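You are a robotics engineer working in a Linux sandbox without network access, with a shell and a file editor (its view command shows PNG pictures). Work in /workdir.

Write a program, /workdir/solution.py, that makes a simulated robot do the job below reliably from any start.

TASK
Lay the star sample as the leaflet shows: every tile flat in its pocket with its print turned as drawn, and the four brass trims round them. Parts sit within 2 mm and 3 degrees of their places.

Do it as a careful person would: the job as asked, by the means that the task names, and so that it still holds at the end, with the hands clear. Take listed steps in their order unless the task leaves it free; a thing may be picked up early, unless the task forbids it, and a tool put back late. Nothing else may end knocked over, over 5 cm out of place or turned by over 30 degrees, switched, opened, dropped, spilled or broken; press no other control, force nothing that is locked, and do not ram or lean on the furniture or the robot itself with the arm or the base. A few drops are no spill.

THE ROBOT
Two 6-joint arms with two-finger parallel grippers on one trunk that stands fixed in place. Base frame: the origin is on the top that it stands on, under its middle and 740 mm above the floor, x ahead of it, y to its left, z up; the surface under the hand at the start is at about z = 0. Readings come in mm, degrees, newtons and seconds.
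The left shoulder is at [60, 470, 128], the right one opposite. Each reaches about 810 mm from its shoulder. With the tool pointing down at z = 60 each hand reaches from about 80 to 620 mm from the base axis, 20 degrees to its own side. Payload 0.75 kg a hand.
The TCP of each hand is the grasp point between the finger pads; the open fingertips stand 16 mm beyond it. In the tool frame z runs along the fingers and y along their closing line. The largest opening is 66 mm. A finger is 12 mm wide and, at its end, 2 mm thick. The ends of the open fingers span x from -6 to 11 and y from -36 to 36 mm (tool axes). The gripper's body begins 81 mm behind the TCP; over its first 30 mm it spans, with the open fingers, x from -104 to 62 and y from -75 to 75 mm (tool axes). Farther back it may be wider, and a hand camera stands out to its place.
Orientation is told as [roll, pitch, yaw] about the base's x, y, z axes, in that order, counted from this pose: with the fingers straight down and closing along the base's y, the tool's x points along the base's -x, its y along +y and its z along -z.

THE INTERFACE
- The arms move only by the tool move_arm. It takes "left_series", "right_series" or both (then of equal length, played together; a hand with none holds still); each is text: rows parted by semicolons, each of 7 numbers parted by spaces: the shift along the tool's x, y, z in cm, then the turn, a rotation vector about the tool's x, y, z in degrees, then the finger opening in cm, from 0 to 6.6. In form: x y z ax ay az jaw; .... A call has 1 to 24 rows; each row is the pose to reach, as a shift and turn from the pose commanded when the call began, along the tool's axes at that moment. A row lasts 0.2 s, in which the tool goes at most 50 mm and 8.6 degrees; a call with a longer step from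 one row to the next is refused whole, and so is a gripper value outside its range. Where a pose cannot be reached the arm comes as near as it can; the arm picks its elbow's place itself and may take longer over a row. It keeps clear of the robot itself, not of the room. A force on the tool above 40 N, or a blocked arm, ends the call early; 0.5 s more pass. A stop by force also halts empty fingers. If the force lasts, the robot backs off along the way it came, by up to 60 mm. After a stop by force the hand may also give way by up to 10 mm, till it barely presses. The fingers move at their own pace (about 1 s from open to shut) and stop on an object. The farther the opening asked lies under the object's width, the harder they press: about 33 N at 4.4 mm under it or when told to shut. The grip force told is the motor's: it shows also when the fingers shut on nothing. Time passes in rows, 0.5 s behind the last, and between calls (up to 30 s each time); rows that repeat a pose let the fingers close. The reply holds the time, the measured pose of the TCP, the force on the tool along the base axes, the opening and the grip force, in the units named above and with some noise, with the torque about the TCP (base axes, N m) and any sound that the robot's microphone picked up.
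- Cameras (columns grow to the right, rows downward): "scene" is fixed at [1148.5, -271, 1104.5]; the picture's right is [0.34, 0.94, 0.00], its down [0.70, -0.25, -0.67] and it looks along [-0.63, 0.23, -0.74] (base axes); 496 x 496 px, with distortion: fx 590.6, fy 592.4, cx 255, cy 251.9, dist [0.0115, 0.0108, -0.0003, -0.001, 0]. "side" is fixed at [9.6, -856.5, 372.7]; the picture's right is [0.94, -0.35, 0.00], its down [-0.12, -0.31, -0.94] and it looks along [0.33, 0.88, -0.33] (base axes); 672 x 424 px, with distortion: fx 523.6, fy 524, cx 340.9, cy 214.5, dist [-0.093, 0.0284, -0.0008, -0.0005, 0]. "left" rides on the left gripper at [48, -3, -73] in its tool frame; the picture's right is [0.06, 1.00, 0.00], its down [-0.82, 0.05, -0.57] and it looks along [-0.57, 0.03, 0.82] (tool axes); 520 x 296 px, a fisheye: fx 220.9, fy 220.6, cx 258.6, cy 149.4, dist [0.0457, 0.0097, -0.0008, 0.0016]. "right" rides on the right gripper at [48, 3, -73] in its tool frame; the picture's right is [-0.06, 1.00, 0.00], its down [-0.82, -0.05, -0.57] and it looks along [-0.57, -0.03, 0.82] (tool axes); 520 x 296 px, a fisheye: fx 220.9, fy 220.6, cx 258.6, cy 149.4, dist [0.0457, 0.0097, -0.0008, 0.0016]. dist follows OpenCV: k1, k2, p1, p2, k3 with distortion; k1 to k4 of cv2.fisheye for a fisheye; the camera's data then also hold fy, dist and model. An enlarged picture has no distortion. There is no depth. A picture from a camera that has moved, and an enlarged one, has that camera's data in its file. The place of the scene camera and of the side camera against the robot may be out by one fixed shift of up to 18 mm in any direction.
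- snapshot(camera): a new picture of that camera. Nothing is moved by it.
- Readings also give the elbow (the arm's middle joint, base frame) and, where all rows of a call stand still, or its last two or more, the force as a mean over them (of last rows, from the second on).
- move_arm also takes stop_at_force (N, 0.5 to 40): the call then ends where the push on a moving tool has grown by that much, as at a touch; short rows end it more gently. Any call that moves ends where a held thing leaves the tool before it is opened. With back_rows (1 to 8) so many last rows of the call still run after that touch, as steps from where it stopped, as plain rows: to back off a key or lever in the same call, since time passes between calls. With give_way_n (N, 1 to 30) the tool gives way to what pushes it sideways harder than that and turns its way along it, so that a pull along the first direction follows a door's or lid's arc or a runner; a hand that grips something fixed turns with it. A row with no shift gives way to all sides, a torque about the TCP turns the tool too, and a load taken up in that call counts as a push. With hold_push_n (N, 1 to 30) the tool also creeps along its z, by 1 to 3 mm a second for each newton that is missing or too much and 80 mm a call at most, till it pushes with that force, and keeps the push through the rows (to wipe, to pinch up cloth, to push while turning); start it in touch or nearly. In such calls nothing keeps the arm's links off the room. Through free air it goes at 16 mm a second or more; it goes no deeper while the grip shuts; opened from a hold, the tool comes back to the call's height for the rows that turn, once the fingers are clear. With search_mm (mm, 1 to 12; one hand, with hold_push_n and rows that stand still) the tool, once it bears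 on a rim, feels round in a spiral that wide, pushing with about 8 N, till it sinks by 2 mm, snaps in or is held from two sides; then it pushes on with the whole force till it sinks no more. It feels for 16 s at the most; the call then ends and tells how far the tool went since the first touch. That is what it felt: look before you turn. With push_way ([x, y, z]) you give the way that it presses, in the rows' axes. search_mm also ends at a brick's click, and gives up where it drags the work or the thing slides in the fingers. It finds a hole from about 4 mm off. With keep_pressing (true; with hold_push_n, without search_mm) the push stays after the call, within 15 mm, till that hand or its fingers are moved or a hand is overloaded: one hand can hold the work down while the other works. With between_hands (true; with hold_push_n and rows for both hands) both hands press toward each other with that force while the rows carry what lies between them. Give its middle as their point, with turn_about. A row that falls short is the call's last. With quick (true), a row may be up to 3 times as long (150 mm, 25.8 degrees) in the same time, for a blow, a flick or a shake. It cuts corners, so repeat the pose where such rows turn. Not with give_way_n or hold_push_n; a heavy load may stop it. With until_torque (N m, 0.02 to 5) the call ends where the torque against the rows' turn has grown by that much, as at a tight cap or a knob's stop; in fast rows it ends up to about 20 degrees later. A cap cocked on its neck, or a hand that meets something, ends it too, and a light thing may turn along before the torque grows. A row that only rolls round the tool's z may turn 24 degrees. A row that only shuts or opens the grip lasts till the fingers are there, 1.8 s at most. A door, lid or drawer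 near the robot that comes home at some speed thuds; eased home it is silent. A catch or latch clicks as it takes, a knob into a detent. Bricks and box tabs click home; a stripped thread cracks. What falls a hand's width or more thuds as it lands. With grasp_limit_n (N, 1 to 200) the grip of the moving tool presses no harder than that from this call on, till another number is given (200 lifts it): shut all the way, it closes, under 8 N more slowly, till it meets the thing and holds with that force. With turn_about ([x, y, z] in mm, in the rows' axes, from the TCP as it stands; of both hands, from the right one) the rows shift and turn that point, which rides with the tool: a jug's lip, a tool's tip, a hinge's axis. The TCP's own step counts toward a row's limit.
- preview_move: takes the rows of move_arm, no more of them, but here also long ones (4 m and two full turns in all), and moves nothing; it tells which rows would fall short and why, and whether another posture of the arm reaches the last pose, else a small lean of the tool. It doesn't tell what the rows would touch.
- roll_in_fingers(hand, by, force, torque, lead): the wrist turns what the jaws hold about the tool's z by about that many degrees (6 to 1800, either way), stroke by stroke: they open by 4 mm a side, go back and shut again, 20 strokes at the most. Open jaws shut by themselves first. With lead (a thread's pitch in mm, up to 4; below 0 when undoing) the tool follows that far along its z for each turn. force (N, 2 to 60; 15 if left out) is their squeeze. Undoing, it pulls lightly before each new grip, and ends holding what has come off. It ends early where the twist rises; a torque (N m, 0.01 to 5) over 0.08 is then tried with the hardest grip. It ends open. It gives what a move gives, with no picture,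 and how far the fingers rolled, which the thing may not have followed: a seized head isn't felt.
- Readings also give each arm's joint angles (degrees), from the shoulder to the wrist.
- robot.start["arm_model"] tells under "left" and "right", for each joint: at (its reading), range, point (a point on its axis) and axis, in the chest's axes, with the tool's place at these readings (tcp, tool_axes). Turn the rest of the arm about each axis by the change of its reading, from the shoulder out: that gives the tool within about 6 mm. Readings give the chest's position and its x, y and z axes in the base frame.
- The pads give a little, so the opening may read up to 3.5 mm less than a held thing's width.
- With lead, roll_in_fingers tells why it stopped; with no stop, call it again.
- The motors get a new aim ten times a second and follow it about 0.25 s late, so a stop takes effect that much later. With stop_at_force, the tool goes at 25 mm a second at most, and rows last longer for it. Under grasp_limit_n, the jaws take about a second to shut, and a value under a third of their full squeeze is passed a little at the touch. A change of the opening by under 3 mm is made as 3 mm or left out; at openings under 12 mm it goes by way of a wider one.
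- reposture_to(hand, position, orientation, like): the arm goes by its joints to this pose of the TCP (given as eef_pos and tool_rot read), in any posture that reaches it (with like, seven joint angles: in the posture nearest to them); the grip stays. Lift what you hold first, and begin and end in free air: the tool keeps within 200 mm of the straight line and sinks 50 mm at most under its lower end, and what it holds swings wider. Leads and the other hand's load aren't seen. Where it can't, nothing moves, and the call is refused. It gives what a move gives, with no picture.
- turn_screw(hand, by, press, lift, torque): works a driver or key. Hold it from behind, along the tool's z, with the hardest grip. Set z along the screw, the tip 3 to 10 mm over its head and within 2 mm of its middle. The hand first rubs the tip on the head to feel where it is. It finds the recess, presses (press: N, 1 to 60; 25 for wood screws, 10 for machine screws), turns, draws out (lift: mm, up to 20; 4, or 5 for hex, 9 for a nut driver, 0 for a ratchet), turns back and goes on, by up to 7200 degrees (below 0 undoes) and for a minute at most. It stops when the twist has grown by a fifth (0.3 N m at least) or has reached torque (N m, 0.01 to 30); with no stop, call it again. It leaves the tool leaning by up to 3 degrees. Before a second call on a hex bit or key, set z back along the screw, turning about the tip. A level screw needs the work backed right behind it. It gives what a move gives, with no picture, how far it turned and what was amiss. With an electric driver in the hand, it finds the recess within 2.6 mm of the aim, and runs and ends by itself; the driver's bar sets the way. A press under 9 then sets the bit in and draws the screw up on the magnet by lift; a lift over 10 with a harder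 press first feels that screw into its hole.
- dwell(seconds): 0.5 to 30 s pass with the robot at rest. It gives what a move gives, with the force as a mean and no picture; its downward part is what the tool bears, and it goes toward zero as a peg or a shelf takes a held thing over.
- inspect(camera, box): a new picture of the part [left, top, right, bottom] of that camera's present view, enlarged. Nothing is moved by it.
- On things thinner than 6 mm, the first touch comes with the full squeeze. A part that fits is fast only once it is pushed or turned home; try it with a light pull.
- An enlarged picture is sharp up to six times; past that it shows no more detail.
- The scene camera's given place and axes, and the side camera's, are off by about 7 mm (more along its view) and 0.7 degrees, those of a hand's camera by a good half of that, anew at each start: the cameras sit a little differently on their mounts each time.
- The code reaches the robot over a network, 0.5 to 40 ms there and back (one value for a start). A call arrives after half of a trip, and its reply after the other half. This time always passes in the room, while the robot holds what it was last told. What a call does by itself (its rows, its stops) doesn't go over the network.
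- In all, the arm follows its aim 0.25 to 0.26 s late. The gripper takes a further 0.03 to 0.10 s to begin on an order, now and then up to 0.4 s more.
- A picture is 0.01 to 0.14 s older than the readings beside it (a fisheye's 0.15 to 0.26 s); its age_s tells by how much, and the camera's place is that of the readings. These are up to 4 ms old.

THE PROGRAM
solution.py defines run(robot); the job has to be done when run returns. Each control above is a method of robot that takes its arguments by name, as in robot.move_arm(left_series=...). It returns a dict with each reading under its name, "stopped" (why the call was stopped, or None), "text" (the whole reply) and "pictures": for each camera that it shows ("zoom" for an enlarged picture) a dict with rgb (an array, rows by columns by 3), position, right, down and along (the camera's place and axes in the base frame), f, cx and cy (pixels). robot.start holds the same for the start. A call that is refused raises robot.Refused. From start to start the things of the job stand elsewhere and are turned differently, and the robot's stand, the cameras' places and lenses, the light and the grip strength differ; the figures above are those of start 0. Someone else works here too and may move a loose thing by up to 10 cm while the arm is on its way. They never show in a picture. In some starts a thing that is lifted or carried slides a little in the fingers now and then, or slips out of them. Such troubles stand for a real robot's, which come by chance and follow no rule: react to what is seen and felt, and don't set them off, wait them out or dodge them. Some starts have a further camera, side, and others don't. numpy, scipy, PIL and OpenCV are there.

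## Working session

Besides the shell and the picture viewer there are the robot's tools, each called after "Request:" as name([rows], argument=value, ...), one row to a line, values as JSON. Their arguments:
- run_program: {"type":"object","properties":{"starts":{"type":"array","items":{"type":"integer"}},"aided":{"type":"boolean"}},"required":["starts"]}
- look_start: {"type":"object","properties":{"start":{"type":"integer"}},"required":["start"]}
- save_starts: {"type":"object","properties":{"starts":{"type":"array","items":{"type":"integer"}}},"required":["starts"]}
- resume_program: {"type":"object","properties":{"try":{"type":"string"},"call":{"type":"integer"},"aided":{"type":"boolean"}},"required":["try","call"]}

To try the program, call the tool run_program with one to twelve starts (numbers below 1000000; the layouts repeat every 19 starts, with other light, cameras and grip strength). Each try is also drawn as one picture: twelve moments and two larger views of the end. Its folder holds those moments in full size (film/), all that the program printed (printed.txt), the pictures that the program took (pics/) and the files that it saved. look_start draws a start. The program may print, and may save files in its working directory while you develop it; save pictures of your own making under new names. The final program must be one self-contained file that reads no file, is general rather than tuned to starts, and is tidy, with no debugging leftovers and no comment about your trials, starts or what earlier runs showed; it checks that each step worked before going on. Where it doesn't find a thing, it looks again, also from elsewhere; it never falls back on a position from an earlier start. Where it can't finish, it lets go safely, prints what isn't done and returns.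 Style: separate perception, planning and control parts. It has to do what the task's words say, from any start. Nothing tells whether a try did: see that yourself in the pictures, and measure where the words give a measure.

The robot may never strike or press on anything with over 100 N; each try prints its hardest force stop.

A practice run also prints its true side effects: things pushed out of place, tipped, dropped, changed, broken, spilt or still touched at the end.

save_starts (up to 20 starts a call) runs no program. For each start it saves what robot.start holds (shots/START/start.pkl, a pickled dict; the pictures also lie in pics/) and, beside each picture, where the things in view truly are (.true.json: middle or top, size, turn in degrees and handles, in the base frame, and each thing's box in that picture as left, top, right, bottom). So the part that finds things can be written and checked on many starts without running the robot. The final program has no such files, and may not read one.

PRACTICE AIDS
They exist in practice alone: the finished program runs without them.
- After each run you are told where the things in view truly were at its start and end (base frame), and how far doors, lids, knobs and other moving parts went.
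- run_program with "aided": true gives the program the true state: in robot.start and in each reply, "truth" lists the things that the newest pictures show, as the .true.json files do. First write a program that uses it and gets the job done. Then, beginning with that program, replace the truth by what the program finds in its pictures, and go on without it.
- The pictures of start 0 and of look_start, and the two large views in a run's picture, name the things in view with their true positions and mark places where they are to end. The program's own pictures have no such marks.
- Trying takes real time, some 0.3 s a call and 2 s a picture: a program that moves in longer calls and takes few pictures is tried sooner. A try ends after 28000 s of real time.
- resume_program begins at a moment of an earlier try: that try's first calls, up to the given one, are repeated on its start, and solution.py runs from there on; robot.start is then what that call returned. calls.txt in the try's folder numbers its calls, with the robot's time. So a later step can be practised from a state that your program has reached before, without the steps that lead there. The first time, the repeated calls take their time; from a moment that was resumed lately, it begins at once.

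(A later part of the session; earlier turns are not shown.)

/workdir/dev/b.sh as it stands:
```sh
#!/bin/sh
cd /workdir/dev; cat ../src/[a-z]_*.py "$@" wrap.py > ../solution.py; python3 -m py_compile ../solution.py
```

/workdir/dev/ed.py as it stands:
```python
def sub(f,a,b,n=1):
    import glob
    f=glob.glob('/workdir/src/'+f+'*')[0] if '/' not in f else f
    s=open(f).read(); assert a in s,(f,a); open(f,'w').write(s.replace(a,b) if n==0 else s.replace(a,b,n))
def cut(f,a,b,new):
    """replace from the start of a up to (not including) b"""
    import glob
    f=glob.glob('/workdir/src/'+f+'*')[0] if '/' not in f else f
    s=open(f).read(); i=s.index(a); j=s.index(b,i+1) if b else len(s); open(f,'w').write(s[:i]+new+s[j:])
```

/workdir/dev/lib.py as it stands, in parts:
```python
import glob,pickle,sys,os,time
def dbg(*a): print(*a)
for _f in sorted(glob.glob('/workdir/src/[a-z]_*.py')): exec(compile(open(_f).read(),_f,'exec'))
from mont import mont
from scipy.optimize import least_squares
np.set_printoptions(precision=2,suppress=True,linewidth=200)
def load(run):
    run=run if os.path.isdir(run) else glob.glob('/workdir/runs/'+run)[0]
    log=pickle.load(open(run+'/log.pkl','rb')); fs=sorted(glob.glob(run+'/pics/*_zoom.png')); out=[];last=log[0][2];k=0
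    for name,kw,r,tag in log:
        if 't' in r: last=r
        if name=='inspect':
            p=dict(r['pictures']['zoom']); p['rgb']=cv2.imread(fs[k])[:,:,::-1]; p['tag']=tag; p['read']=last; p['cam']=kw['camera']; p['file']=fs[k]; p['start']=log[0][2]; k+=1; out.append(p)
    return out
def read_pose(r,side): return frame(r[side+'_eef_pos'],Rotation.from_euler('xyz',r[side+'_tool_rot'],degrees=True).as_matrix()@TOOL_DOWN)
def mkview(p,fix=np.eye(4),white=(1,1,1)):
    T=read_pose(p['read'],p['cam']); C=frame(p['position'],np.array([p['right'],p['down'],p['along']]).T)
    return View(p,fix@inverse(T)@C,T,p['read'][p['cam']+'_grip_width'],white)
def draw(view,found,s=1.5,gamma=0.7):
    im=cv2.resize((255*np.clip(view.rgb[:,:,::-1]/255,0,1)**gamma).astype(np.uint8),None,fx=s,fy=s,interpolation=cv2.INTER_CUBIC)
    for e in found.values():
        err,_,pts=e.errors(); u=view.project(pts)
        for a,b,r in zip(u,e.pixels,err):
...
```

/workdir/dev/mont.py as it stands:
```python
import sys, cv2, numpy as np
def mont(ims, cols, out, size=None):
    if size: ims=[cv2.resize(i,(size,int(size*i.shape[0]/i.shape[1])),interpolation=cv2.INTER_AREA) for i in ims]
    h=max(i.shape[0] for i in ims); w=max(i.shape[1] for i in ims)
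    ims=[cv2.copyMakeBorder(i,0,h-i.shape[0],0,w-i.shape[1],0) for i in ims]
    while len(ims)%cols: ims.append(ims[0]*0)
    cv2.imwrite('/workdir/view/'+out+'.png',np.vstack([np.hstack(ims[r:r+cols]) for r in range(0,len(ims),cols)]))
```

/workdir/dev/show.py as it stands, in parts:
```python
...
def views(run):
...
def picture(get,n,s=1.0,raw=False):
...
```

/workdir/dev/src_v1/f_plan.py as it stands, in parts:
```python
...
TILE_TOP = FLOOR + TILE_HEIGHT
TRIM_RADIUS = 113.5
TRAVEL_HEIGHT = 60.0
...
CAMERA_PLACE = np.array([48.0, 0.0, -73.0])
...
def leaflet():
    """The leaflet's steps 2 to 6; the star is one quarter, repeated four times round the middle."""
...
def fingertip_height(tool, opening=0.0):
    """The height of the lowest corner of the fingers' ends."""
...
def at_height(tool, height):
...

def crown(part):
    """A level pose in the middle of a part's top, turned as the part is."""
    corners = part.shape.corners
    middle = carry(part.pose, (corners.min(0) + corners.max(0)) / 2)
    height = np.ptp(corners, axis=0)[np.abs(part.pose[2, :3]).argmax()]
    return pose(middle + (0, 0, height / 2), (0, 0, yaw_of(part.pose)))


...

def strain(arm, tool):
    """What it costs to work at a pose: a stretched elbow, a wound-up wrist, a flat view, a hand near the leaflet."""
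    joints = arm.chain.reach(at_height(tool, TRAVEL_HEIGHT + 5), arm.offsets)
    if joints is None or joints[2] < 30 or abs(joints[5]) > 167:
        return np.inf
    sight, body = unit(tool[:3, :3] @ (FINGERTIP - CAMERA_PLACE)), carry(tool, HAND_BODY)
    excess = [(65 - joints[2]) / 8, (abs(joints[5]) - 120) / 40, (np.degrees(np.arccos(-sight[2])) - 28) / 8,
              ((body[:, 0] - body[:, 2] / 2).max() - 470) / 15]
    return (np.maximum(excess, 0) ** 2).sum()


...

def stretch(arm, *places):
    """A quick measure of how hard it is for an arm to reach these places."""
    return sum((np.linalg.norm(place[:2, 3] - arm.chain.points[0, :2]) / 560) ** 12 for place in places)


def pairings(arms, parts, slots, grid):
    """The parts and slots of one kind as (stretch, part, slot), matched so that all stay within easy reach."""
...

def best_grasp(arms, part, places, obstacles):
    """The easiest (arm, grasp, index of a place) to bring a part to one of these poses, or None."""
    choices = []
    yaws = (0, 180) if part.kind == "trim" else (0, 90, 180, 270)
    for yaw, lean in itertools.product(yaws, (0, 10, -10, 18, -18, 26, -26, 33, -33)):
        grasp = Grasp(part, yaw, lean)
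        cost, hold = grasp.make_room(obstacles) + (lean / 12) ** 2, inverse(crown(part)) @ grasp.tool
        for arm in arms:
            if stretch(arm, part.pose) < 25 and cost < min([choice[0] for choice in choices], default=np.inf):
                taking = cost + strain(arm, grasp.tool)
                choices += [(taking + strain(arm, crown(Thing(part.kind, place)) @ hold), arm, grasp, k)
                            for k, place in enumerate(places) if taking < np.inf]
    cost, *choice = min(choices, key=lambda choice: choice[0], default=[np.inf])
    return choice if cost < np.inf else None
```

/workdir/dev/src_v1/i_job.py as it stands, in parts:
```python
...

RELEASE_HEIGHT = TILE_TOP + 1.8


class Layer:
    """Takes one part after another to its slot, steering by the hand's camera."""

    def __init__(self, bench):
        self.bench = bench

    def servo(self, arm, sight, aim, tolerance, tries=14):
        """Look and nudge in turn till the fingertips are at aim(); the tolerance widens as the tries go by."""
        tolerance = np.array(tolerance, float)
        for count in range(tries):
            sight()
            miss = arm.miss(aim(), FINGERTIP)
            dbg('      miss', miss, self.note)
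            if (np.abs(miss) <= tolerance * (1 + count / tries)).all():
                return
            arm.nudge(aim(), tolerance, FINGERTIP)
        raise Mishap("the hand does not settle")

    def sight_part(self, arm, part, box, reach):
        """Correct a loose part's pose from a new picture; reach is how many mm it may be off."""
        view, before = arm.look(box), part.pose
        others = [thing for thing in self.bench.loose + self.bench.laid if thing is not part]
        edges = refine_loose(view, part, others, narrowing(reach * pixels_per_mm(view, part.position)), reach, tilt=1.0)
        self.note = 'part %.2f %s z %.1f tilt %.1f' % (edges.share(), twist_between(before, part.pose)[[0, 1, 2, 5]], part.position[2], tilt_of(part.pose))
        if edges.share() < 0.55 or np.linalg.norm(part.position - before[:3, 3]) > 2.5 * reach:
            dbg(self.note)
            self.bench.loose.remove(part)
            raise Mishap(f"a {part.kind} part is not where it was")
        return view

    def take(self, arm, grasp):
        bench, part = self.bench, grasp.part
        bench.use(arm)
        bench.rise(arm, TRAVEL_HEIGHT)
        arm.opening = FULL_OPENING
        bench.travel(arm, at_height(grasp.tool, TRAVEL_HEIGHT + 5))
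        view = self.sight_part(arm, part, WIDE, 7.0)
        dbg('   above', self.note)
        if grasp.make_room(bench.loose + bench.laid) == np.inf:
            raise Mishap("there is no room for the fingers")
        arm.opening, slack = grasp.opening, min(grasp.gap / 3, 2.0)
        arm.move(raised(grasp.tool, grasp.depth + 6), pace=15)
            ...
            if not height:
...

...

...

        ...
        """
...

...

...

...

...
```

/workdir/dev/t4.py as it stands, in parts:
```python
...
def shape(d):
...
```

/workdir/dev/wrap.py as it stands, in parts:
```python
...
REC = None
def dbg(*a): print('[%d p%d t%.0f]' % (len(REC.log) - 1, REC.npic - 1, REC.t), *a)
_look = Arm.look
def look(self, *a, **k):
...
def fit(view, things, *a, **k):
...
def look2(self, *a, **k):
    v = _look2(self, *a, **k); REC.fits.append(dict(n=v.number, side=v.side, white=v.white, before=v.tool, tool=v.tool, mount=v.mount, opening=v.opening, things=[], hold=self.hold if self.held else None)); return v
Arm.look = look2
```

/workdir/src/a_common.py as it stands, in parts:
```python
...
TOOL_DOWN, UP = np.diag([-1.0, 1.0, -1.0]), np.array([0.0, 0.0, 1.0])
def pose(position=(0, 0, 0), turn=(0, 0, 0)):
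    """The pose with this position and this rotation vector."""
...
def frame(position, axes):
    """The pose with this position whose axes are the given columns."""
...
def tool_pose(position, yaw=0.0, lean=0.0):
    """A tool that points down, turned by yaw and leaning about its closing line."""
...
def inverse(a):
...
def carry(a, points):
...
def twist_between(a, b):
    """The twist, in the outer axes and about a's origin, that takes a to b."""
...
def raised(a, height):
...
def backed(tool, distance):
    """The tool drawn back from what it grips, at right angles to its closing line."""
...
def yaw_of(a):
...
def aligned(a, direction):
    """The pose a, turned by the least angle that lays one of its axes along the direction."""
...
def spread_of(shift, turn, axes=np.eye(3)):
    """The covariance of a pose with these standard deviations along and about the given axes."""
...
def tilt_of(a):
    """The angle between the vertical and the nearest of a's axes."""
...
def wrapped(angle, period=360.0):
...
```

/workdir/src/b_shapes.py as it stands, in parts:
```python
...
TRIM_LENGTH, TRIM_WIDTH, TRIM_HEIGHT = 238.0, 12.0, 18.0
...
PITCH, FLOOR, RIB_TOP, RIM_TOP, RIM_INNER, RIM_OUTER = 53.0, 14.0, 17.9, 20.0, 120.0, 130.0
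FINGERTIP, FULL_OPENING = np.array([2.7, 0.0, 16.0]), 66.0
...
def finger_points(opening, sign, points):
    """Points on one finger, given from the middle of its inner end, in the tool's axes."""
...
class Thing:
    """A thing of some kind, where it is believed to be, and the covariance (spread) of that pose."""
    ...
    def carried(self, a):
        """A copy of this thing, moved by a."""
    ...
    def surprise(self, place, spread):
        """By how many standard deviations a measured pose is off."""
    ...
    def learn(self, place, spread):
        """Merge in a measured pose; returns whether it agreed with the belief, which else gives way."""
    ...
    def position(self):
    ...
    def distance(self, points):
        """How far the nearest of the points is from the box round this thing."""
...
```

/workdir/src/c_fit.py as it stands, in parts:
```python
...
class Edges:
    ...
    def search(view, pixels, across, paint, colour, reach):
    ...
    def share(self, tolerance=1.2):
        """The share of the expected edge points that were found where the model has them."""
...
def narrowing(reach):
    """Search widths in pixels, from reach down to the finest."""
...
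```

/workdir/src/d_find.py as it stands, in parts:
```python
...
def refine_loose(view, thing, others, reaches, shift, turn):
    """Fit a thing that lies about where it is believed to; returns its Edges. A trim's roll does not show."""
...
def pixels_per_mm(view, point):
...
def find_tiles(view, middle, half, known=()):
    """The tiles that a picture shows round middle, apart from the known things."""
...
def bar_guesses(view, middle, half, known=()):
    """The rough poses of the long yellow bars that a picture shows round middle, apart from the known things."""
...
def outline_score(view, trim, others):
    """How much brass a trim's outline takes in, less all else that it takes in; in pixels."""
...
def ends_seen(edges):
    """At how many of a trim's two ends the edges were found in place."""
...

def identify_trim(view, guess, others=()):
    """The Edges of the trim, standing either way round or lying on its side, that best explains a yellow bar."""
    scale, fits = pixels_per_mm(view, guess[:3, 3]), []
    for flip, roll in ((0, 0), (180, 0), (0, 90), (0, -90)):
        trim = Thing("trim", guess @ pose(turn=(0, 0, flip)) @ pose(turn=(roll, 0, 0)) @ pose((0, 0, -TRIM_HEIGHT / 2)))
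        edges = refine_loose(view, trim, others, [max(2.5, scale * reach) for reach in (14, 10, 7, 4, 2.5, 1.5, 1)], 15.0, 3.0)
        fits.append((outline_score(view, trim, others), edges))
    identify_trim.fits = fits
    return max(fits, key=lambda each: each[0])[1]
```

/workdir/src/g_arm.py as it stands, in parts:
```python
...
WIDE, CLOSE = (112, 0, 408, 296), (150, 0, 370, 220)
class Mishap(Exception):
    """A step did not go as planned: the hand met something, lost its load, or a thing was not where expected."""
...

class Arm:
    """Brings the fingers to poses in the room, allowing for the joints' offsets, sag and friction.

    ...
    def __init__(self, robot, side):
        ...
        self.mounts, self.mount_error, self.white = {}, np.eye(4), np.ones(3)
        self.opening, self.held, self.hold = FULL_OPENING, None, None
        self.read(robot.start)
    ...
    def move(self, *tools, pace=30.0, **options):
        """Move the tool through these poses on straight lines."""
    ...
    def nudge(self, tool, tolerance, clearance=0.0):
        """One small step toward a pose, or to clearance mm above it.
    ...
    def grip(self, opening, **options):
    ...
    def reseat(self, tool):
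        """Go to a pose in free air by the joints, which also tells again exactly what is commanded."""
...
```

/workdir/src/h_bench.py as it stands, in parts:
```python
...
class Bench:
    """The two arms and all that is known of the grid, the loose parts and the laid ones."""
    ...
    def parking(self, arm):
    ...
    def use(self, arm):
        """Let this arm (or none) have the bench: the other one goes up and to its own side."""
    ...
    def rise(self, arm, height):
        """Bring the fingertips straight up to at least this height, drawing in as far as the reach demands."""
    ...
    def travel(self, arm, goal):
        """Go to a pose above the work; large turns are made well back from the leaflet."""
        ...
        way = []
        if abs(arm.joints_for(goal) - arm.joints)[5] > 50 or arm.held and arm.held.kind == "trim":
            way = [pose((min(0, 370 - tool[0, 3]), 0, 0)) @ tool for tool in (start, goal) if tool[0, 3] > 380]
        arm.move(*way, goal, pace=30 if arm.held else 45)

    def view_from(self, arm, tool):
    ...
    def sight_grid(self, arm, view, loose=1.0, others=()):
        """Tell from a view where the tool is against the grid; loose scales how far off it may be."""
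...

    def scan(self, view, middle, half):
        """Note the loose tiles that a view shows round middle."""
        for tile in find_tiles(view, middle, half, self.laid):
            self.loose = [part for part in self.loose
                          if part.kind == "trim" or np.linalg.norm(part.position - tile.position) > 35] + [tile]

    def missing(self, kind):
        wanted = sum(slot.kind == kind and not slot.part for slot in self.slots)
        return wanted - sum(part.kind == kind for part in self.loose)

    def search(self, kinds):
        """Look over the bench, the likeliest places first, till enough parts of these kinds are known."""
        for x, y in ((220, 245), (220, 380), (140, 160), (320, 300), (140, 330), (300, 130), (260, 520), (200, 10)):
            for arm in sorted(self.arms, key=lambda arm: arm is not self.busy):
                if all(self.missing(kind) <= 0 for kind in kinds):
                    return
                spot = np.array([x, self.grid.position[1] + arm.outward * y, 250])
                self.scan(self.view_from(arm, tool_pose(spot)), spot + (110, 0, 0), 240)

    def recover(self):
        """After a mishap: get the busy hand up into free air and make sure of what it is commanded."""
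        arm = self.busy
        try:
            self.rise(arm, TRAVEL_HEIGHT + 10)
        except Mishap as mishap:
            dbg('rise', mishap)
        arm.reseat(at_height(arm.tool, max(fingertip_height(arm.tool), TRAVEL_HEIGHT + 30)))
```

```bash
cd /workdir/dev && python3 - <<'E'
from ed import *
cut('d_','def identify_trim(',None,'''def identify_trim(view, guess, others=()):
    """The trim, standing either way round or lying on its side, that best explains a yellow bar; or None."""
    camera, fits = view.camera[:3, 3], []
    reaches = [max(2.5, pixels_per_mm(view, guess[:3, 3]) * reach) for reach in (10, 7, 4, 2.5, 1.5, 1)]
    for (flip, roll), level in itertools.product(((0, 0), (180, 0), (0, 90), (0, -90)), (8.0, 21.0, 35.0)):
        middle = camera + (guess[:3, 3] - camera) * (level - camera[2]) / (guess[2, 3] - camera[2])
        place = pose(middle, (0, 0, yaw_of(guess) + flip)) @ pose(turn=(roll, 0, 0)) @ pose((0, 0, -TRIM_HEIGHT / 2))
        edges = refine_loose(view, Thing("trim", place), others, reaches, 12.0, 3.0)
        fits.append((outline_score(view, edges.thing, others), edges))
    identify_trim.fits = fits
    edges = max(fits, key=lambda each: each[0])[1]
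    edges.thing.spread = edges.spread
    return edges.thing if edges.share(1.6) > 0.55 and ends_seen(edges) == 2 else None


''')
cut('f_','def crown(part):','def strain(','''def face_towards(part, direction=UP):
    """The middle of the face round a part's x axis that looks most that way, in the part's axes; z points out."""
    corners = part.shape.corners
    turn = max((pose(turn=(roll, 0, 0)) for roll in (0, 90, 180, 270)), key=lambda a: direction @ (part.pose @ a)[:3, 2])
    return pose((corners.min(0) + corners.max(0) + turn[:3, 2] * np.ptp(corners, axis=0)) / 2) @ turn


def on_its_side(part):
    return abs(part.pose[2, 1]) > abs(part.pose[2, 2])


class Grasp:
    """A way to take a part from one face.

    yaw and lean turn the hand against that face and shift moves it along; the fingertips reach depth below
    the face and stand off by gap while open.
    """

    def __init__(self, part, yaw, lean, shift=0.0, direction=UP):
        self.part, self.yaw, self.lean, self.shift, self.face = part, yaw, lean, shift, face_towards(part, direction)
        self.breadth, thickness = (np.ptp(part.shape.corners, axis=0) @ np.abs(self.face[:3, :3]))[1:]
        self.depth = self.full_depth = 1.5 + thickness / 3
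        self.gap = 7.0

    @property
    def opening(self):
        return self.breadth + 2 * self.gap

    def tool_at(self, place):
        """The tool's pose when the part has this pose."""
        tool = tool_pose((self.shift, 0, 0), self.yaw, self.lean) @ pose(-FINGERTIP)
        return place @ self.face @ at_height(tool, -self.depth)

    @property
    def tool(self):
        return self.tool_at(self.part.pose)

    @property
    def end_view(self):
        """The pose, turned as for the grasp, that has that end of a trim close before the camera which is on its side."""
        face, tool = self.part.pose @ self.face, self.tool
        end = carry(face, (np.sign(face[:3, 0] @ tool[:3, 0]) * (TRIM_LENGTH - TRIM_WIDTH) / 2, 0, 0))
        return pose(end - carry(tool, (20, 0, 50))) @ tool

    def room(self, obstacles):
        """The least distance from the obstacles at which the fingers come down and close."""
        spots = [(x * (5 + 0.3 * up), y * (2 + 0.45 * up), -up) for x in (-1, 0, 1) for y in (0, 1) for up in (0, 7, 16)]
        openings = (self.opening, self.breadth + 1)
        points = carry(self.tool, np.vstack([finger_points(o, sign, spots) for o in openings for sign in (1, -1)]))
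        return min([thing.distance(points) for thing in obstacles if thing is not self.part], default=np.inf)

    def make_room(self, obstacles):
        """Open the fingers less, or grip less deep, where neighbours are close; returns what that costs."""
        near = [thing for thing in obstacles if thing.distance([self.tool[:3, 3]]) < 60]
        choices = []
        for self.depth, self.gap in itertools.product((self.full_depth, 4.0), (7.0, 5.0, 3.5, 2.5)):
            room = min(self.room(near), self.gap / 2)
            cost = 20 / room ** 2 + 2 * (self.full_depth - self.depth) if room > 0.5 else np.inf
            choices.append((cost, self.depth, self.gap))
        cost, self.depth, self.gap = min(choices)
        return cost


''')
sub('f_','arm.chain.reach(at_height(tool, TRAVEL_HEIGHT + 5), arm.offsets)','arm.chain.reach(at_least(tool, TRAVEL_HEIGHT + 5), arm.offsets)')
sub('f_','def face_towards(','''def at_least(tool, height):
    return at_height(tool, max(height, fingertip_height(tool)))


def face_towards(''')
sub('f_','TRIM_RADIUS = 113.5','TRIM_RADIUS = 113.5')
sub('f_','def stretch(','''def overhead(arms, place, towards=None):
    """The easiest (arm, pose) to look straight down on a trim so that it runs across the picture."""
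    choices = []
    for arm, yaw, lean in itertools.product(arms, (90, -90), (10, 18, 2)):
        tool = tool_pose((*place[:2, 3], 240), yaw_of(place) + yaw, lean) @ pose(-CAMERA_PLACE)
        away = towards is not None and tool[:2, 0] @ (towards - place[:3, 3])[:2] > 0
        choices.append((strain(arm, tool) + stretch(arm, place) + abs(lean - 10) / 8 + 4 * away, arm, tool))
    return min(choices, key=lambda choice: choice[0])[1:]


def stretch(''')
cut('f_','def best_grasp(',None,'''def best_grasp(arms, part, places, obstacles):
    """The easiest (arm, grasp, index of a place) to bring a part to one of these poses, or None."""
    choices = []
    yaws = (0, 180) if part.kind == "trim" else (0, 90, 180, 270)
    for yaw in yaws:
        for lean in (0, 10, -10, 18, -18, 26, -26, 33, -33):
            grasp = Grasp(part, yaw, lean)
            cost = grasp.make_room(obstacles) + (lean / 12) ** 2
            for arm in arms:
                if stretch(arm, part.pose) < 25 and cost < min([choice[0] for choice in choices], default=np.inf):
                    taking = cost + strain(arm, grasp.tool) + (strain(arm, grasp.end_view) / 2 if part.kind == "trim" else 0)
                    choices += [(taking + strain(arm, grasp.tool_at(place)), arm, grasp, k)
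                                for k, place in enumerate(places) if taking < np.inf]
    cost, *choice = min(choices, key=lambda choice: choice[0], default=[np.inf])
    return choice if cost < np.inf else None


''')
sub('g_','self.opening, self.held, self.hold = FULL_OPENING, None, None','self.opening, self.load = FULL_OPENING, None')
sub('g_','''class Arm:
''','''class Load:
    """A part in the fingers, in the tool's axes: what was known as it was gripped, and how it sits now."""

    def __init__(self, grasp, tool):
        self.part, self.breadth, self.origin = grasp.part, grasp.breadth, grasp.part.middle
        self.known = grasp.part.carried(inverse(tool))
        face = aligned(self.known.pose @ grasp.face, np.array([0.0, 1.0, 0.0]))
        face[1, 3] = 0
        self.known.pose = self.pose = face @ inverse(grasp.face)
        free = np.diag([1, 0, 1, 0, 1, 0])
        self.known.spread = free @ self.known.spread @ free + spread_of((0.2, 0.5, 0.2), (0.4, 0.3, 0.6))


class Arm:
''')
cut('h_','    def scan(self','    def missing(','''    def scan(self, view, middle, half):
        """Note the loose parts that a view shows round middle; of a trim it tells only roughly where it is."""
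        for tile in find_tiles(view, middle, half, self.laid):
            self.loose = [part for part in self.loose
                          if part.kind == "trim" or np.linalg.norm(part.position - tile.position) > 35] + [tile]
        trims = [part for part in self.loose + self.laid if part.kind == "trim"]
        for bar in bar_guesses(view, middle, half, trims):
            self.loose.append(Thing("trim", raised(bar, -TRIM_HEIGHT / 2)))

    def study_trim(self, rough):
        """Look straight down on a trim to tell exactly where and how it lies; the result takes its place."""
        self.loose.remove(rough)
        place = pose(rough.middle, (0, 0, yaw_of(rough.pose)))
        for _ in range(3):
            view = self.view_from(*overhead(self.arms, place))
            bars = bar_guesses(view, place[:3, 3], 180, [part for part in self.laid if part.kind == "trim"])
            if not bars:
                break
            place = min(bars, key=lambda bar: np.linalg.norm(carry(inverse(place), bar[:3, 3]) * (0.2, 1, 0)))
            if (np.abs(carry(inverse(place), view.camera[:3, 3])[:2]) < (25, 11)).all():
                trim = identify_trim(view, place)
                dbg('   study', place[:2, 3], ' '.join('%.0f/%.2f/%d' % (s, e.share(), ends_seen(e)) for s, e in sorted(identify_trim.fits, key=lambda x: -x[0])[:6]), trim and (trim.middle, yaw_of(trim.pose), trim.pose[2, :3], np.sqrt(np.diag(trim.spread))))
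                if trim:
                    self.loose = [part for part in self.loose if part.kind != "trim" or trim.distance([part.middle]) > 5]
                    self.loose.append(trim)
                    return trim
        raise Mishap("a trim is not where it was")

''')
sub('h_','arm.held and arm.held.kind == "trim"','arm.load and arm.load.part.kind == "trim"')
sub('h_','30 if arm.held else 45','30 if arm.load else 45')
cut('i_','RELEASE_HEIGHT',None,'''class Layer:
    """Takes one part after another to its slot, steering by the hand's camera."""

    def __init__(self, bench):
        self.bench = bench

    def servo(self, arm, sight, aim, tolerance, hover=0.0, capture=np.inf, tries=14):
        """Look and nudge in turn till the fingertips are at aim(); the tolerance widens as the tries go by.

        The hand stays hover mm above that while it is farther off to the side, or turned more, than capture.
        """
        tolerance = np.array(tolerance, float)
        for count in range(tries):
            sight()
            miss = arm.miss(aim())
            dbg('      miss', miss, self.note)
            if (np.abs(miss) <= tolerance * (1 + count / tries)).all():
                return
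            arm.nudge(aim(), tolerance, 0.0 if (np.abs(miss[[0, 1, 5]]) < capture).all() else hover)
        raise Mishap("the hand does not settle")

    def sight_part(self, arm, part, box, reach):
        """Correct a loose part's pose from a new picture; reach is how many mm it may be off."""
        view, seen, before = arm.look(box), copy.copy(part), part.pose
        others = [thing for thing in self.bench.loose + self.bench.laid if thing is not part]
        edges = refine_loose(view, seen, others, narrowing(reach * pixels_per_mm(view, carry(view.tool, FINGERTIP) * (1, 1, 0) + UP * part.top)), reach, 4.0)
        if edges.share(1.6) < 0.55 or np.linalg.norm(seen.position - part.position) > 2.5 * reach:
            dbg('lost part %.2f' % edges.share(1.6), twist_between(before, seen.pose))
            self.bench.loose.remove(part)
            raise Mishap(f"a {part.kind} part is not where it was")
        part.spread = part.spread + spread_of(reach / 9, reach / 30)
        s = part.surprise(seen.pose, edges.spread)
        part.learn(seen.pose, edges.spread)
        if part.kind != "trim" and tilt_of(part.pose) < 4:
            part.learn(aligned(part.pose, UP), spread_of(100.0, (0.4, 0.4, 100.0)))
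        self.note = 'part %.2f s%.1f seen %s sd %s -> %s z %.1f tilt %.1f' % (edges.share(), s, twist_between(before, seen.pose), np.sqrt(np.diag(edges.spread))[[0, 1, 2, 3, 4]], twist_between(before, part.pose)[[0, 1, 2, 4]], part.position[2], tilt_of(part.pose))

    def take(self, arm, grasp):
        bench, part = self.bench, grasp.part
        bench.use(arm)
        bench.rise(arm, TRAVEL_HEIGHT)
        arm.opening = FULL_OPENING
        if part.kind == "trim":
            bench.travel(arm, at_least(grasp.end_view, TRAVEL_HEIGHT))
            self.sight_part(arm, part, CLOSE, 10.0)
            dbg('   end', self.note)
        bench.travel(arm, at_height(grasp.tool, TRAVEL_HEIGHT + 5))
        self.sight_part(arm, part, WIDE, 4.0 if part.kind == "trim" else 7.0)
        dbg('   above', self.note)
        if grasp.make_room(bench.loose + bench.laid) == np.inf:
            raise Mishap("there is no room for the fingers")
        self.close_on(arm, grasp)
        arm.move(raised(arm.tool, 4), at_height(arm.tool, TRAVEL_HEIGHT), pace=12)
        self.sight_load(arm)
        dbg('   lifted', self.note, arm.force)

    def close_on(self, arm, grasp):
        """From a little way off, bring the open fingers round a part and grip it."""
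        part, side = grasp.part, min(1.5, grasp.gap / 2.5)
        box, turn = (WIDE, 0.8) if part.kind == "trim" else (CLOSE, 1.5)
        arm.opening = grasp.opening
        arm.move(backed(grasp.tool, grasp.depth + 7), pace=15)
        self.servo(arm, lambda: self.sight_part(arm, part, box, 3.0), lambda: grasp.tool, (1.5, side, 1.0, 1.6, 1.6, turn),
                   hover=grasp.depth + 5, capture=(4, max(grasp.gap - 3, 1.0), 3))
        arm.grip(max(grasp.breadth - 10, 0))
        self.bench.loose.remove(part)
        arm.load = Load(grasp, arm.tool)
        dbg('   gripped', arm.width, arm.load.pose[:3, 3], np.sqrt(np.diag(arm.load.known.spread)), arm.force)
        self.check_grip(arm)

    def check_grip(self, arm):
        if abs(arm.width - arm.load.breadth + 1) > 2.5:
            raise Mishap("the part is not in the fingers")

    def sight_load(self, arm):
        """Measure how the part sits in the fingers; returns the view, in which the part hides what is behind it."""
        self.check_grip(arm)
        load = arm.load
        view = arm.look(WIDE if load.part.kind == "trim" else CLOSE)
        for reach, give in ((8, 2.0), (30, 6.0)):
            seen = Thing(load.part.kind, view.tool @ load.pose)
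            spread = spread_of((2 * give, 1.0, 2 * give), (0.5, give, 1.0), view.tool[:3, :3])
            edges = fit(view, [seen], narrowing(reach), free={seen: spread})[seen]
            if edges.share(1.6) > 0.6:
                break
        else:
            dbg('held', edges.share())
            raise Mishap("the part cannot be made out in the fingers")
        part = load.known.carried(view.tool)
        s = part.surprise(seen.pose, edges.spread)
        if not part.learn(seen.pose, edges.spread):
            load.known = part.carried(inverse(view.tool))
        before, load.pose = load.pose, inverse(view.tool) @ part.pose
        self.note = 'held %.2f s%.1f seen %s -> %s' % (edges.share(), s, twist_between(load.known.pose, inverse(view.tool) @ seen.pose), twist_between(load.known.pose, load.pose)[[0, 1, 2, 4]])
        view.riders.append(carry(load.pose, part.shape.corners))
        return view

    def sight_both(self, arm, loose):
        view = self.sight_load(arm)
        self.bench.sight_grid(arm, view, loose)
        self.note += ' ' + view.note

    def put(self, arm, place):
        """Let the held part go just over a place in the grid, with the fingertips clear of the laid tiles.

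        A trim comes down a little outside its place, where the mitres of its neighbours leave it more room.
        """
        bench, part = self.bench, arm.load.part

        def aim(outward=0.0):
            tool = bench.grid.pose @ place @ pose((0, outward, RIM_TOP - FLOOR + 1.0)) @ inverse(arm.load.pose)
            return at_least(tool, TILE_TOP + 2.2)

        def sight():
            self.sight_both(arm, 0.6)
        bench.travel(arm, at_height(aim(), TRAVEL_HEIGHT))
        self.sight_both(arm, 1.5)
        dbg('   over', self.note, arm.force)
        if part.kind == "trim":
            arm.move(raised(aim(4.0), 17), pace=12)
            self.servo(arm, sight, lambda: raised(aim(4.0), 2.5), (1.2, 1.2, 1.5, 1.5, 0.6, 0.4), 14.0, (2.2, 2.2, 0.8))
            self.servo(arm, sight, lambda: aim(0.6), (0.6, 0.55, 1.5, 1.5, 0.6, 0.25))
        else:
            arm.move(raised(aim(), 10), pace=12)
            self.servo(arm, sight, aim, (0.55, 0.55, 1.4, 1.5, 1.5, 0.6), 9.0, (2.2, 2.2, 1.5))
        arm.grip(arm.load.breadth + 10)
        arm.load, part.pose = None, bench.grid.pose @ place
        bench.rise(arm, TRAVEL_HEIGHT)

    def seated(self, arm, part, place):
        bench, place = self.bench, self.bench.grid.pose @ place
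        if part.kind == "trim":
            bench.travel(arm, overhead([arm], place, bench.grid.position)[1])
            arm.grip(FULL_OPENING)
        view = arm.look(WIDE if part.kind == "trim" else CLOSE)
        bench.sight_grid(arm, view, others=[part])
        edges = refine_loose(view, part, bench.laid, narrowing(12), 3.0, 4.0)
        dbg('   seated %.2f' % edges.share(), twist_between(np.eye(4), inverse(place) @ part.pose), np.sqrt(np.diag(edges.spread)), view.note)
        part.pose = place
        return True

    def lay_one(self, step):
        bench = self.bench
        kind = next(slot.kind for slot in bench.slots if slot.step == step)
        bench.search([kind])
        pairs = pairings(bench.arms, [part for part in bench.loose if part.kind == kind],
                         [slot for slot in bench.slots if slot.kind == kind and not slot.part], bench.grid.pose)
        pairs.sort(key=lambda pair: stretch(bench.busy or bench.arms[0], pair[1].pose))
        for _, part, slot in (pair for pair in pairs if pair[2].step == step):
            if kind == "trim":
                part = bench.study_trim(part)
                if on_its_side(part):
                    dbg('LYING')
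                    continue
            places = [bench.grid.pose @ place for place in slot.places()]
            choice = best_grasp(bench.arms, part, places, bench.loose + bench.laid)
            if choice:
                arm, grasp, k = choice
                dbg(arm.side, slot, 'from', part.position, 'yaw', grasp.yaw, 'lean', grasp.lean, 'gap', grasp.gap, 'slot yaw %.0f' % wrapped(yaw_of(places[k]) + grasp.yaw))
                self.take(arm, grasp)
                self.put(arm, slot.places()[k])
                if not self.seated(arm, part, slot.places()[k]):
                    dbg('NOT SEATED')
                slot.part = part
                return
        raise Mishap(f"no {kind} part can be taken")


def run(robot):
    bench = Bench(robot)
''')
sub('/workdir/dev/wrap.py',"def dbg(*a): print('[%d p%d t%.0f]' % (len(REC.log) - 1, REC.npic - 1, REC.t), *a)","""def dbg(*a):
    with open('dbg.txt', 'a') as f: print('[%d p%d t%.0f]' % (len(REC.log) - 1, REC.npic - 1, REC.t), *a, file=f)
    if str(a[0])[:3].isupper(): print('[%d]' % (len(REC.log) - 1), *[str(x)[:90] for x in a])
STATES = {}
def checkpoint(bench):
    robots = [a.robot for a in bench.arms]
    def plain(x):
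        if isinstance(x, Thing): return (x.kind, x.pose, x.spread)
    STATES[len(REC.log) - 1] = pickle.dumps(dict(arms=[{k: v for k, v in vars(a).items() if k in ('offsets', 'drift', 'sag', 'slack', 'mounts', 'mount_error', 'white', 'opening', 'command')} for a in bench.arms],
        grid=bench.grid.pose, loose=[plain(p) for p in bench.loose], laid=[plain(s.part) for s in bench.slots], busy=bench.arms.index(bench.busy) if bench.busy else None, start={k: REC.start[k] for k in ('arm_model', 'chest position')}, spots=getattr(bench, 'spots', [])))
    pickle.dump(STATES, open('states.pkl', 'wb'))
def restore(robot, text):
    import base64
    d = pickle.loads(base64.b64decode(text)); robot.start = {**d['start'], **robot.start}; robot.log[0][2].update(d['start']); bench = Bench(robot)
    def thing(x):
        if x: t = Thing(x[0], x[1]); t.spread = x[2]; return t
    for a, v in zip(bench.arms, d['arms']): vars(a).update(v)
    bench.grid.pose, bench.loose, bench.busy = d['grid'], [thing(x) for x in d['loose']], None if d['busy'] is None else bench.arms[d['busy']]
    if d['spots']: bench.spots = d['spots']
    for s, x in zip(bench.slots, d['laid']): s.part = thing(x)
    return bench""")
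sub('/workdir/dev/wrap.py',"hold=self.hold if self.held else None","hold=self.load.pose if self.load else None")
E
cat > mk019.py <<'E'
# state at the end of a 019 run, for resuming
from lib import *
import re,base64
run=glob.glob('/workdir/runs/'+sys.argv[1])[0]; log=pickle.load(open(run+'/log.pkl','rb')); F=pickle.load(open(run+'/fits.pkl','rb'))
l=[x for x in open(run+'/printed.txt') if '] grid [' in x][-1]; nums=[float(x) for x in re.findall(r'-?\d+\.\d*',l.split('grid',1)[1])]
G=pose((nums[0],nums[1],0),(0,0,nums[3])); offs=np.array(nums[4:16]).reshape(2,6); arms=[]
ps=[(k,r['pictures']['zoom'],i) for i,(n,k,r,t) in enumerate(log) if n=='inspect']
for side,off in zip(('left','right'),offs):
    mounts={}
    for n,(k,p,i) in enumerate(ps):
        if k['camera']==side:
            last=[r for _,_,r,_ in log[:i+1] if side+'_eef_pos' in r][-1]; box=tuple(k['box'])
            if box not in mounts:
                mounts[box]=inverse(read_pose(last,side))@frame(p['position'],np.transpose([p['right'],p['down'],p['along']])); mounts[box][:3,3]=next(iter(mounts.values()))[:3,3]
            f=[x for x in F if x['n']==n][0]; err=f['mount']@inverse(mounts[box]); white=f['white']
    arms.append(dict(offsets=off,mounts=mounts,mount_error=err,white=white))
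d=dict(arms=arms,grid=G,loose=[],laid=[(s.kind,G@s.pose,np.eye(6)) if s.step<6 else None for s in leaflet()],busy=None,start={k:log[0][2][k] for k in ('arm_model','chest position')},spots=[])
print('STATE=%r'%base64.b64encode(pickle.dumps(d)).decode())
E
python3 mk019.py 019_start13 > st13.py; python3 mk019.py 019_start1 > st1.py; python3 mk019.py 019_start10 > st10.py
cat > x5.py <<'E'

def experiment(robot):
    bench = restore(robot, STATE); layer = Layer(bench)
    for arm in bench.arms: arm.reseat(bench.parking(arm))
    bench.search(['trim']); dbg('bars', [(p.kind, p.position, round(yaw_of(p.pose))) for p in bench.loose])
    for k in range(4):
        checkpoint(bench)
        layer.lay_one(6)
    bench.use(None)
E
./b.sh st13.py x5.py; tail -1 ../runs/019_start13/calls.txt; tail -1 ../runs/019_start1/calls.txt; tail -1 ../runs/019_start10/calls.txt
python3 - <<'E'
import sys; sys.path.insert(0,'/workdir/dev')
from show import *
# bars in the survey views of the four 019 runs
for r in ('019_start1','019_start3','019_start10','019_start13'):
    get,N=views(r)
    for n in (9,10):
        v,_=get(n); print(r,n,v.tool[:3,3],[(g[:2,3],round(yaw_of(g))) for g in bar_guesses(v,v.tool[:3,3]+(110,0,0),240)],len(find_tiles(v,v.tool[:3,3]+(110,0,0),240)))
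E
```

```text
550 704.9 s move_arm
573 729.8 s move_arm
595 743.9 s move_arm
019_start1 9 [219.07 261.02 249.2 ] [(array([341.07, 369.02]), 2), (array([380.07, 420.02]), -6)] 8
019_start1 10 [ 222.76 -233.1   251.32] [(array([ 341.76, -329.1 ]), 0)] 8
019_start3 9 [219.86 259.86 250.5 ] [(array([308.86, 367.86]), -3), (array([344.86, 400.86]), 0)] 8
019_start3 10 [ 219.54 -231.99  250.45] [(array([ 344.54, -330.99]), 0), (array([ 434.54, -372.99]), 4)] 8
019_start10 9 [219.52 248.72 252.12] [(array([323.52, 347.72]), 0), (array([296.52, 410.72]), -7)] 8
019_start10 10 [ 220.1  -241.72  249.74] [(array([ 330.1 , -328.72]), 4)] 8
019_start13 9 [217.86 302.38 249.23] [(array([453.86, 404.38]), -6), (array([336.86, 446.38]), 0)] 8
019_start13 10 [ 221.26 -192.31  249.54] [(array([ 322.26, -285.31]), 2), (array([ 301.26, -336.31]), 7)] 8
```

Request:
resume_program(try="019_start13", call=550)

```text
start 13: the program ran to its end; ended at 795 s after 69 calls; force stops 0; side effects: none; picture: runs/020_start13/film.png
truly, at the start (base frame, mm): tile setting grid middle [254.0, 59.0, 10.0], turned 173.0 degrees; point tile middle [232.0, 262.0, 18.0], turned -180.0 degrees; point tile middle [304.0, 262.0, 18.0], turned 1.0 degrees; point tile middle [376.0, 262.0, 18.0], turned 177.0 degrees; corner tile middle [448.0, 262.0, 18.0], turned 2.0 degrees; point tile middle [232.0, 340.0, 18.0], turned -90.0 degrees; centre tile middle [304.0, 340.0, 18.0], turned 93.0 degrees; centre tile middle [376.0, 340.0, 18.0], turned -176.0 degrees; centre tile middle [448.0, 340.0, 18.0], turned 88.0 degrees; point tile middle [232.0, -142.0, 18.0], turned 0.0 degrees; point tile middle [304.0, -142.0, 18.0], turned 89.0 degrees; corner tile middle [376.0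, -142.0, 18.0], turned 178.0 degrees; corner tile middle [448.0, -142.0, 18.0], turned 92.0 degrees; centre tile middle [232.0, -220.0, 18.0], turned 177.0 degrees; point tile middle [304.0, -220.0, 18.0], turned 180.0 degrees; corner tile middle [376.0, -220.0, 18.0], turned 87.0 degrees
truly, at the end (base frame, mm): tile setting grid middle [254.0, 59.0, 10.0], turned 173.0 degrees; point tile middle [336.0, 76.0, 20.0], turned -97.0 degrees; point tile middle [238.0, 141.0, 20.0], turned -7.0 degrees; point tile middle [289.0, 135.0, 20.0], turned 83.0 degrees; corner tile middle [342.0, 129.0, 20.0], turned -6.0 degrees; point tile middle [178.0, 94.0, 20.0], turned 173.0 degrees; centre tile middle [277.0, 29.0, 20.0], turned -97.0 degrees; centre tile middle [231.0, 88.0, 20.0], turned 83.0 degrees; centre tile middle [284.0, 82.0, 20.0], turned -7.0 degrees; point tile middle [171.0, 42.0, 20.0], turned 83.0 degrees; point tile middle [330.0, 23.0, 20.0], turned -6.0 degrees; corner tile middle [324.0, -30.0, 20.0], turned 173.0 degrees; corner tile middle [166.0, -10.0, 20.0], turned -7.0 degrees; centre tile middle [224.0, 35.0, 20.0], turned 173.0 degrees; point tile middle [271.0, -24.0, 20.0], turned 173.0 degrees; corner tile middle [185.0, 148.0, 20.0], turned 173.0 degrees
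Traceback (most recent call last):
  File "solution.py", line 1507, in run
    try: _run(REC)
         ~~~~^^^^^
  File "solution.py", line 1451, in experiment
    layer.lay_one(6)
    ~~~~~~~~~~~~~^^^
  File "solution.py", line 1432, in lay_one
    self.take(arm, grasp)
    ~~~~~~~~~^^^^^^^^^^^^
  File "solution.py", line 1324, in take
    self.close_on(arm, grasp)
    ~~~~~~~~~~~~~^^^^^^^^^^^^
  File "solution.py", line 1335, in close_on
    self.servo(arm, lambda: self.sight_part(arm, part, box, 3.0), lambda: grasp.tool, (1.5, side, 1.0, 1.6, 1.6, turn),
    ~~~~~~~~~~^^^^^^^^^^^^^^^^^^^^^^^^^^^^^^^^^^^^^^^^^^^^^^^^^^^^^^^^^^^^^^^^^^^^^^^^^^^^^^^^^^^^^^^^^^^^^^^^^^^^^^^^^
  File "solution.py", line 1286, in servo
    sight()
    ~~~~~^^
  File "solution.py", line 1335, in <lambda>
    self.servo(arm, lambda: self.sight_part(arm, part, box, 3.0), lambda: grasp.tool, (1.5, side, 1.0, 1.6, 1.6, turn),
                            ~~~~~~~~~~~~~~~^^^^^^^^^^^^^^^^^^^^^
  File "solution.py", line 1302, in sight_part
    raise Mishap(f"a {part.kind} part is not where it was")
<run_path>.Mishap: a trim part is not where it was

cpu 6 s, sim 795 s, calls 70, pictures 30
```

```bash
cd /workdir/dev && cut -c1-260 ../runs/020_start13/dbg.txt; ls ../runs/020_start13/pics | head -3;  ls ../runs/020_start13/pics | wc -l
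```

```text
[7 p1 t717] bars [('trim', array([459.  , 403.44,  12.  ]), -6), ('trim', array([336.  , 445.44,  12.  ]), -2), ('trim', array([ 321.  , -284.56,   12.  ]), 2), ('trim', array([ 303.  , -335.56,   12.  ]), 7)]
[10 p2 t725]    study [ 297.   -332.56] 6463/0.92/2 6115/0.87/2 5923/0.86/0 5827/0.60/0 5633/0.39/0 5159/0.51/1 (array([ 299.74, -331.3 ,   18.8 ]), np.float64(-172.57303587574026), array([-0.,  0.,  1.]), array([2.47, 0.66, 1.46, 0.48, 2.88, 0.48]))
[10 p2 t725] right the trim of step 6 at (-114, 0) mm from the grid's middle from [ 299.75 -331.3     9.8 ] yaw 0 lean 0 gap 7.0 slot yaw 83
[12 p3 t731]    end part 1.00 s1.9 seen [-3.1  -2.07 -2.83 -0.05  0.39  0.32] sd [2.14 0.48 4.67 0.5  3.13] -> [-1.27 -1.79 -0.13 -1.02] z 9.7 tilt 1.1
[14 p4 t733]    above part 0.80 s1.5 seen [-0.78 -0.15  0.67 -0.19  1.48 -0.16] sd [3.61 0.63 3.45 0.44 2.39] -> [-0.46 -0.09  1.42  1.09] z 11.1 tilt 0.0
[16 p5 t735]       miss [ -0.64  -0.51 -15.08   0.14  -0.29   0.08] part 0.79 s0.9 seen [-0.17 -0.   -0.03 -0.05  0.37 -0.11] sd [2.86 0.57 2.68 0.38 1.75] -> [-0.05  0.01  0.24  0.16] z 11.3 tilt 0.2
[18 p6 t737]       miss [ 0.33  0.36 -2.7   0.26 -0.44  0.08] part 0.83 s0.8 seen [-0.15  0.07 -0.13 -0.04  0.34 -0.05] sd [2.87 0.54 2.5  0.36 1.59] -> [-0.06  0.05  0.16  0.09] z 11.5 tilt 0.3
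[20 p7 t739]       miss [ 0.29  0.21 -1.95  0.17 -0.35  0.08] part 0.83 s0.5 seen [-0.07 -0.25 -0.23 -0.01  0.11 -0.02] sd [2.87 0.55 2.49 0.36 1.58] -> [ 0.   -0.18 -0.05  0.02] z 11.5 tilt 0.3
[22 p8 t740]       miss [ 0.54  0.38 -1.78  0.16 -0.47  0.06] part 0.82 s0.5 seen [-0.09 -0.24 -0.19 -0.01  0.1  -0.02] sd [2.87 0.54 2.49 0.36 1.58] -> [-0.   -0.16 -0.02  0.02] z 11.4 tilt 0.3
[24 p9 t741]       miss [ 0.89  0.49 -1.65  0.16 -0.5   0.05] part 0.81 s0.3 seen [-0.13 -0.06 -0.21 -0.02  0.18 -0.01] sd [2.87 0.54 2.49 0.36 1.58] -> [-0.05 -0.05  0.03  0.03] z 11.5 tilt 0.3
[26 p10 t742]       miss [ 0.63 -0.19 -0.84 -0.02 -0.24 -0.03] part 0.84 s1.0 seen [-0.12  0.35 -0.24  0.02 -0.16  0.06] sd [2.86 0.55 2.49 0.36 1.57] -> [ 0.05  0.24 -0.15 -0.04] z 11.3 tilt 0.3
[27 p10 t743]    gripped 11.0 [ 1.86 -0.   27.29] [0.87 0.5  0.83 0.4  0.49 0.6 ] [ 1.8  0.1 -0.2]
[29 p11 t746]    lifted held 0.82 s0.3 seen [-0.12  0.08  0.14  0.   -0.14  0.02] -> [-0.03  0.07  0.02 -0.06] [-0.5 -1.6  0.5]
[32 p12 t754]    over held 0.86 s0.3 seen [-0.11  0.11 -0.02  0.01 -0.04  0.1 ] -> [-0.02  0.08 -0.02 -0.04] grid 0.96 [ 1.19 -1.58  0.35  0.04] [ 0.1  1.6 -1.6]
[34 p13 t756]       miss [  0.13  -0.65 -10.73   0.11  -0.55  -0.21] held 0.82 s0.3 seen [ 0.17  0.08 -0.19  0.01  0.03  0.16] -> [ 0.01  0.05 -0.03 -0.01] grid 0.89 [-0.36  0.76  0.44  0.02]
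[36 p14 t758]       miss [ 1.29 -0.74  0.29  0.17 -0.43 -0.1 ] held 0.82 s0.4 seen [ 0.21  0.07 -0.3   0.01  0.05  0.18] -> [ 0.01  0.05 -0.05 -0.02] grid 0.87 [-0.14 -0.02  0.17 -0.05]
[38 p15 t759]       miss [-0.18 -0.45  0.47  0.34 -0.07  0.02] held 0.82 s0.4 seen [ 0.22  0.07 -0.23  0.01  0.05  0.2 ] -> [ 0.01  0.05 -0.04 -0.01] grid 0.87 [ 0.07 -0.2  -0.03  0.07]
[39 p16 t759]       miss [-0.16 -3.88 -2.01  0.38 -0.06  0.  ] held 0.82 s0.3 seen [ 0.2   0.07 -0.22  0.01  0.05  0.2 ] -> [ 0.01  0.05 -0.03 -0.  ] grid 0.87 [-0.03 -0.02 -0.02  0.01]
[41 p17 t760]       miss [ 0.67  0.    3.04  0.1  -0.49  0.14] held 0.79 s0.4 seen [ 0.17  0.05 -0.24  0.01  0.06  0.23] -> [ 0.01  0.03 -0.04 -0.01] grid 0.71 [-0.19 -0.52 -0.21 -0.03]
[43 p18 t761]       miss [-0.8   0.29  2.78  0.08 -0.26  0.09] held 0.78 s0.3 seen [ 0.19  0.04 -0.16  0.01  0.1   0.2 ] -> [ 0.02  0.03 -0.01  0.03] grid 0.76 [ 0.41  0.88  0.24 -0.  ]
[45 p19 t763]       miss [ 0.6  -0.03  2.75  0.06 -0.54  0.03] held 0.78 s0.4 seen [ 0.2   0.04 -0.19  0.01  0.11  0.22] -> [ 0.02  0.02 -0.02  0.03] grid 0.72 [-0.81 -0.46 -0.41  0.01]
[47 p20 t764]       miss [ 0.93  0.14  1.42  0.07 -0.67  0.01] held 0.79 s0.4 seen [ 0.18  0.03 -0.14  0.01  0.11  0.25] -> [ 0.03  0.02 -0.01  0.04] grid 0.73 [ 0.29  0.3  -0.19 -0.02]
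[49 p21 t765]       miss [-0.94  0.08  0.57  0.11 -0.21  0.02] held 0.79 s0.4 seen [ 0.16  0.04 -0.13  0.01  0.11  0.24] -> [ 0.03  0.03 -0.01  0.04] grid 0.78 [0.21 0.44 0.31 0.05]
[51 p22 t767]       miss [ 0.87 -0.03  0.58  0.03 -0.61  0.04] held 0.79 s0.4 seen [ 0.18  0.05 -0.18  0.01  0.11  0.24] -> [ 0.02  0.03 -0.02  0.03] grid 0.73 [0.46 0.27 0.13 0.01]
[53 p23 t768]       miss [-0.21  0.08  0.77  0.14 -0.22  0.02] held 0.78 s0.4 seen [ 0.2   0.04 -0.19  0.01  0.11  0.24] -> [ 0.03  0.02 -0.02  0.03] grid 0.78 [-0.46 -1.   -0.14 -0.01]
[58 p24 t777]    seated 0.97 [-0.16 -0.15  0.09  0.    0.11  0.18] [0.51 2.19 1.22 2.69 0.44 0.41] grid 0.99 [ 0.35  0.19 -0.12 -0.1 ]
[61 p25 t784]    study [ 318.   -284.56] 6548/0.80/2 6547/0.84/2 6171/0.87/0 6167/0.67/0 5497/0.58/1 5209/0.44/0 (array([ 319.83, -283.79,   19.12]), np.float64(2.0588275575052464), array([ 0., -0.,  1.]), array([2.2 , 0.41, 1.16, 0.31, 2.82, 0.32]))
[61 p25 t784] right the trim of step 6 at (-0, -114) mm from the grid's middle from [ 319.84 -283.79   10.12] yaw 0 lean 0 gap 7.0 slot yaw 173
[63 p26 t789]    end part 0.75 s1.5 seen [ 1.64 -1.79  0.05  0.   -0.08 -0.05] sd [2.61 0.57 6.49 0.33 3.7 ] -> [ 0.96 -1.57 -0.05  0.91] z 10.1 tilt 0.8
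[65 p27 t791]    above part 0.81 s1.0 seen [ 0.43  0.16  0.16  0.03 -0.94 -0.3 ] sd [3.66 0.43 3.34 0.31 2.31] -> [ 0.22  0.04  0.7  -0.68] z 10.8 tilt 0.2
[67 p28 t793]       miss [  0.67   0.3  -14.69   0.18  -0.07  -0.29] part 0.73 s0.8 seen [ 0.01 -0.4  -0.28  0.   -0.04 -0.19] sd [3.   0.4  2.69 0.32 3.52] -> [-0.02 -0.25 -0.08  0.03] z 10.7 tilt 0.2
[69 p29 t795] lost part 0.54 [-0.01  0.3  -0.03 -0.    0.06  0.07]
604_zoom.json
604_zoom.png
608_zoom.json
60
```

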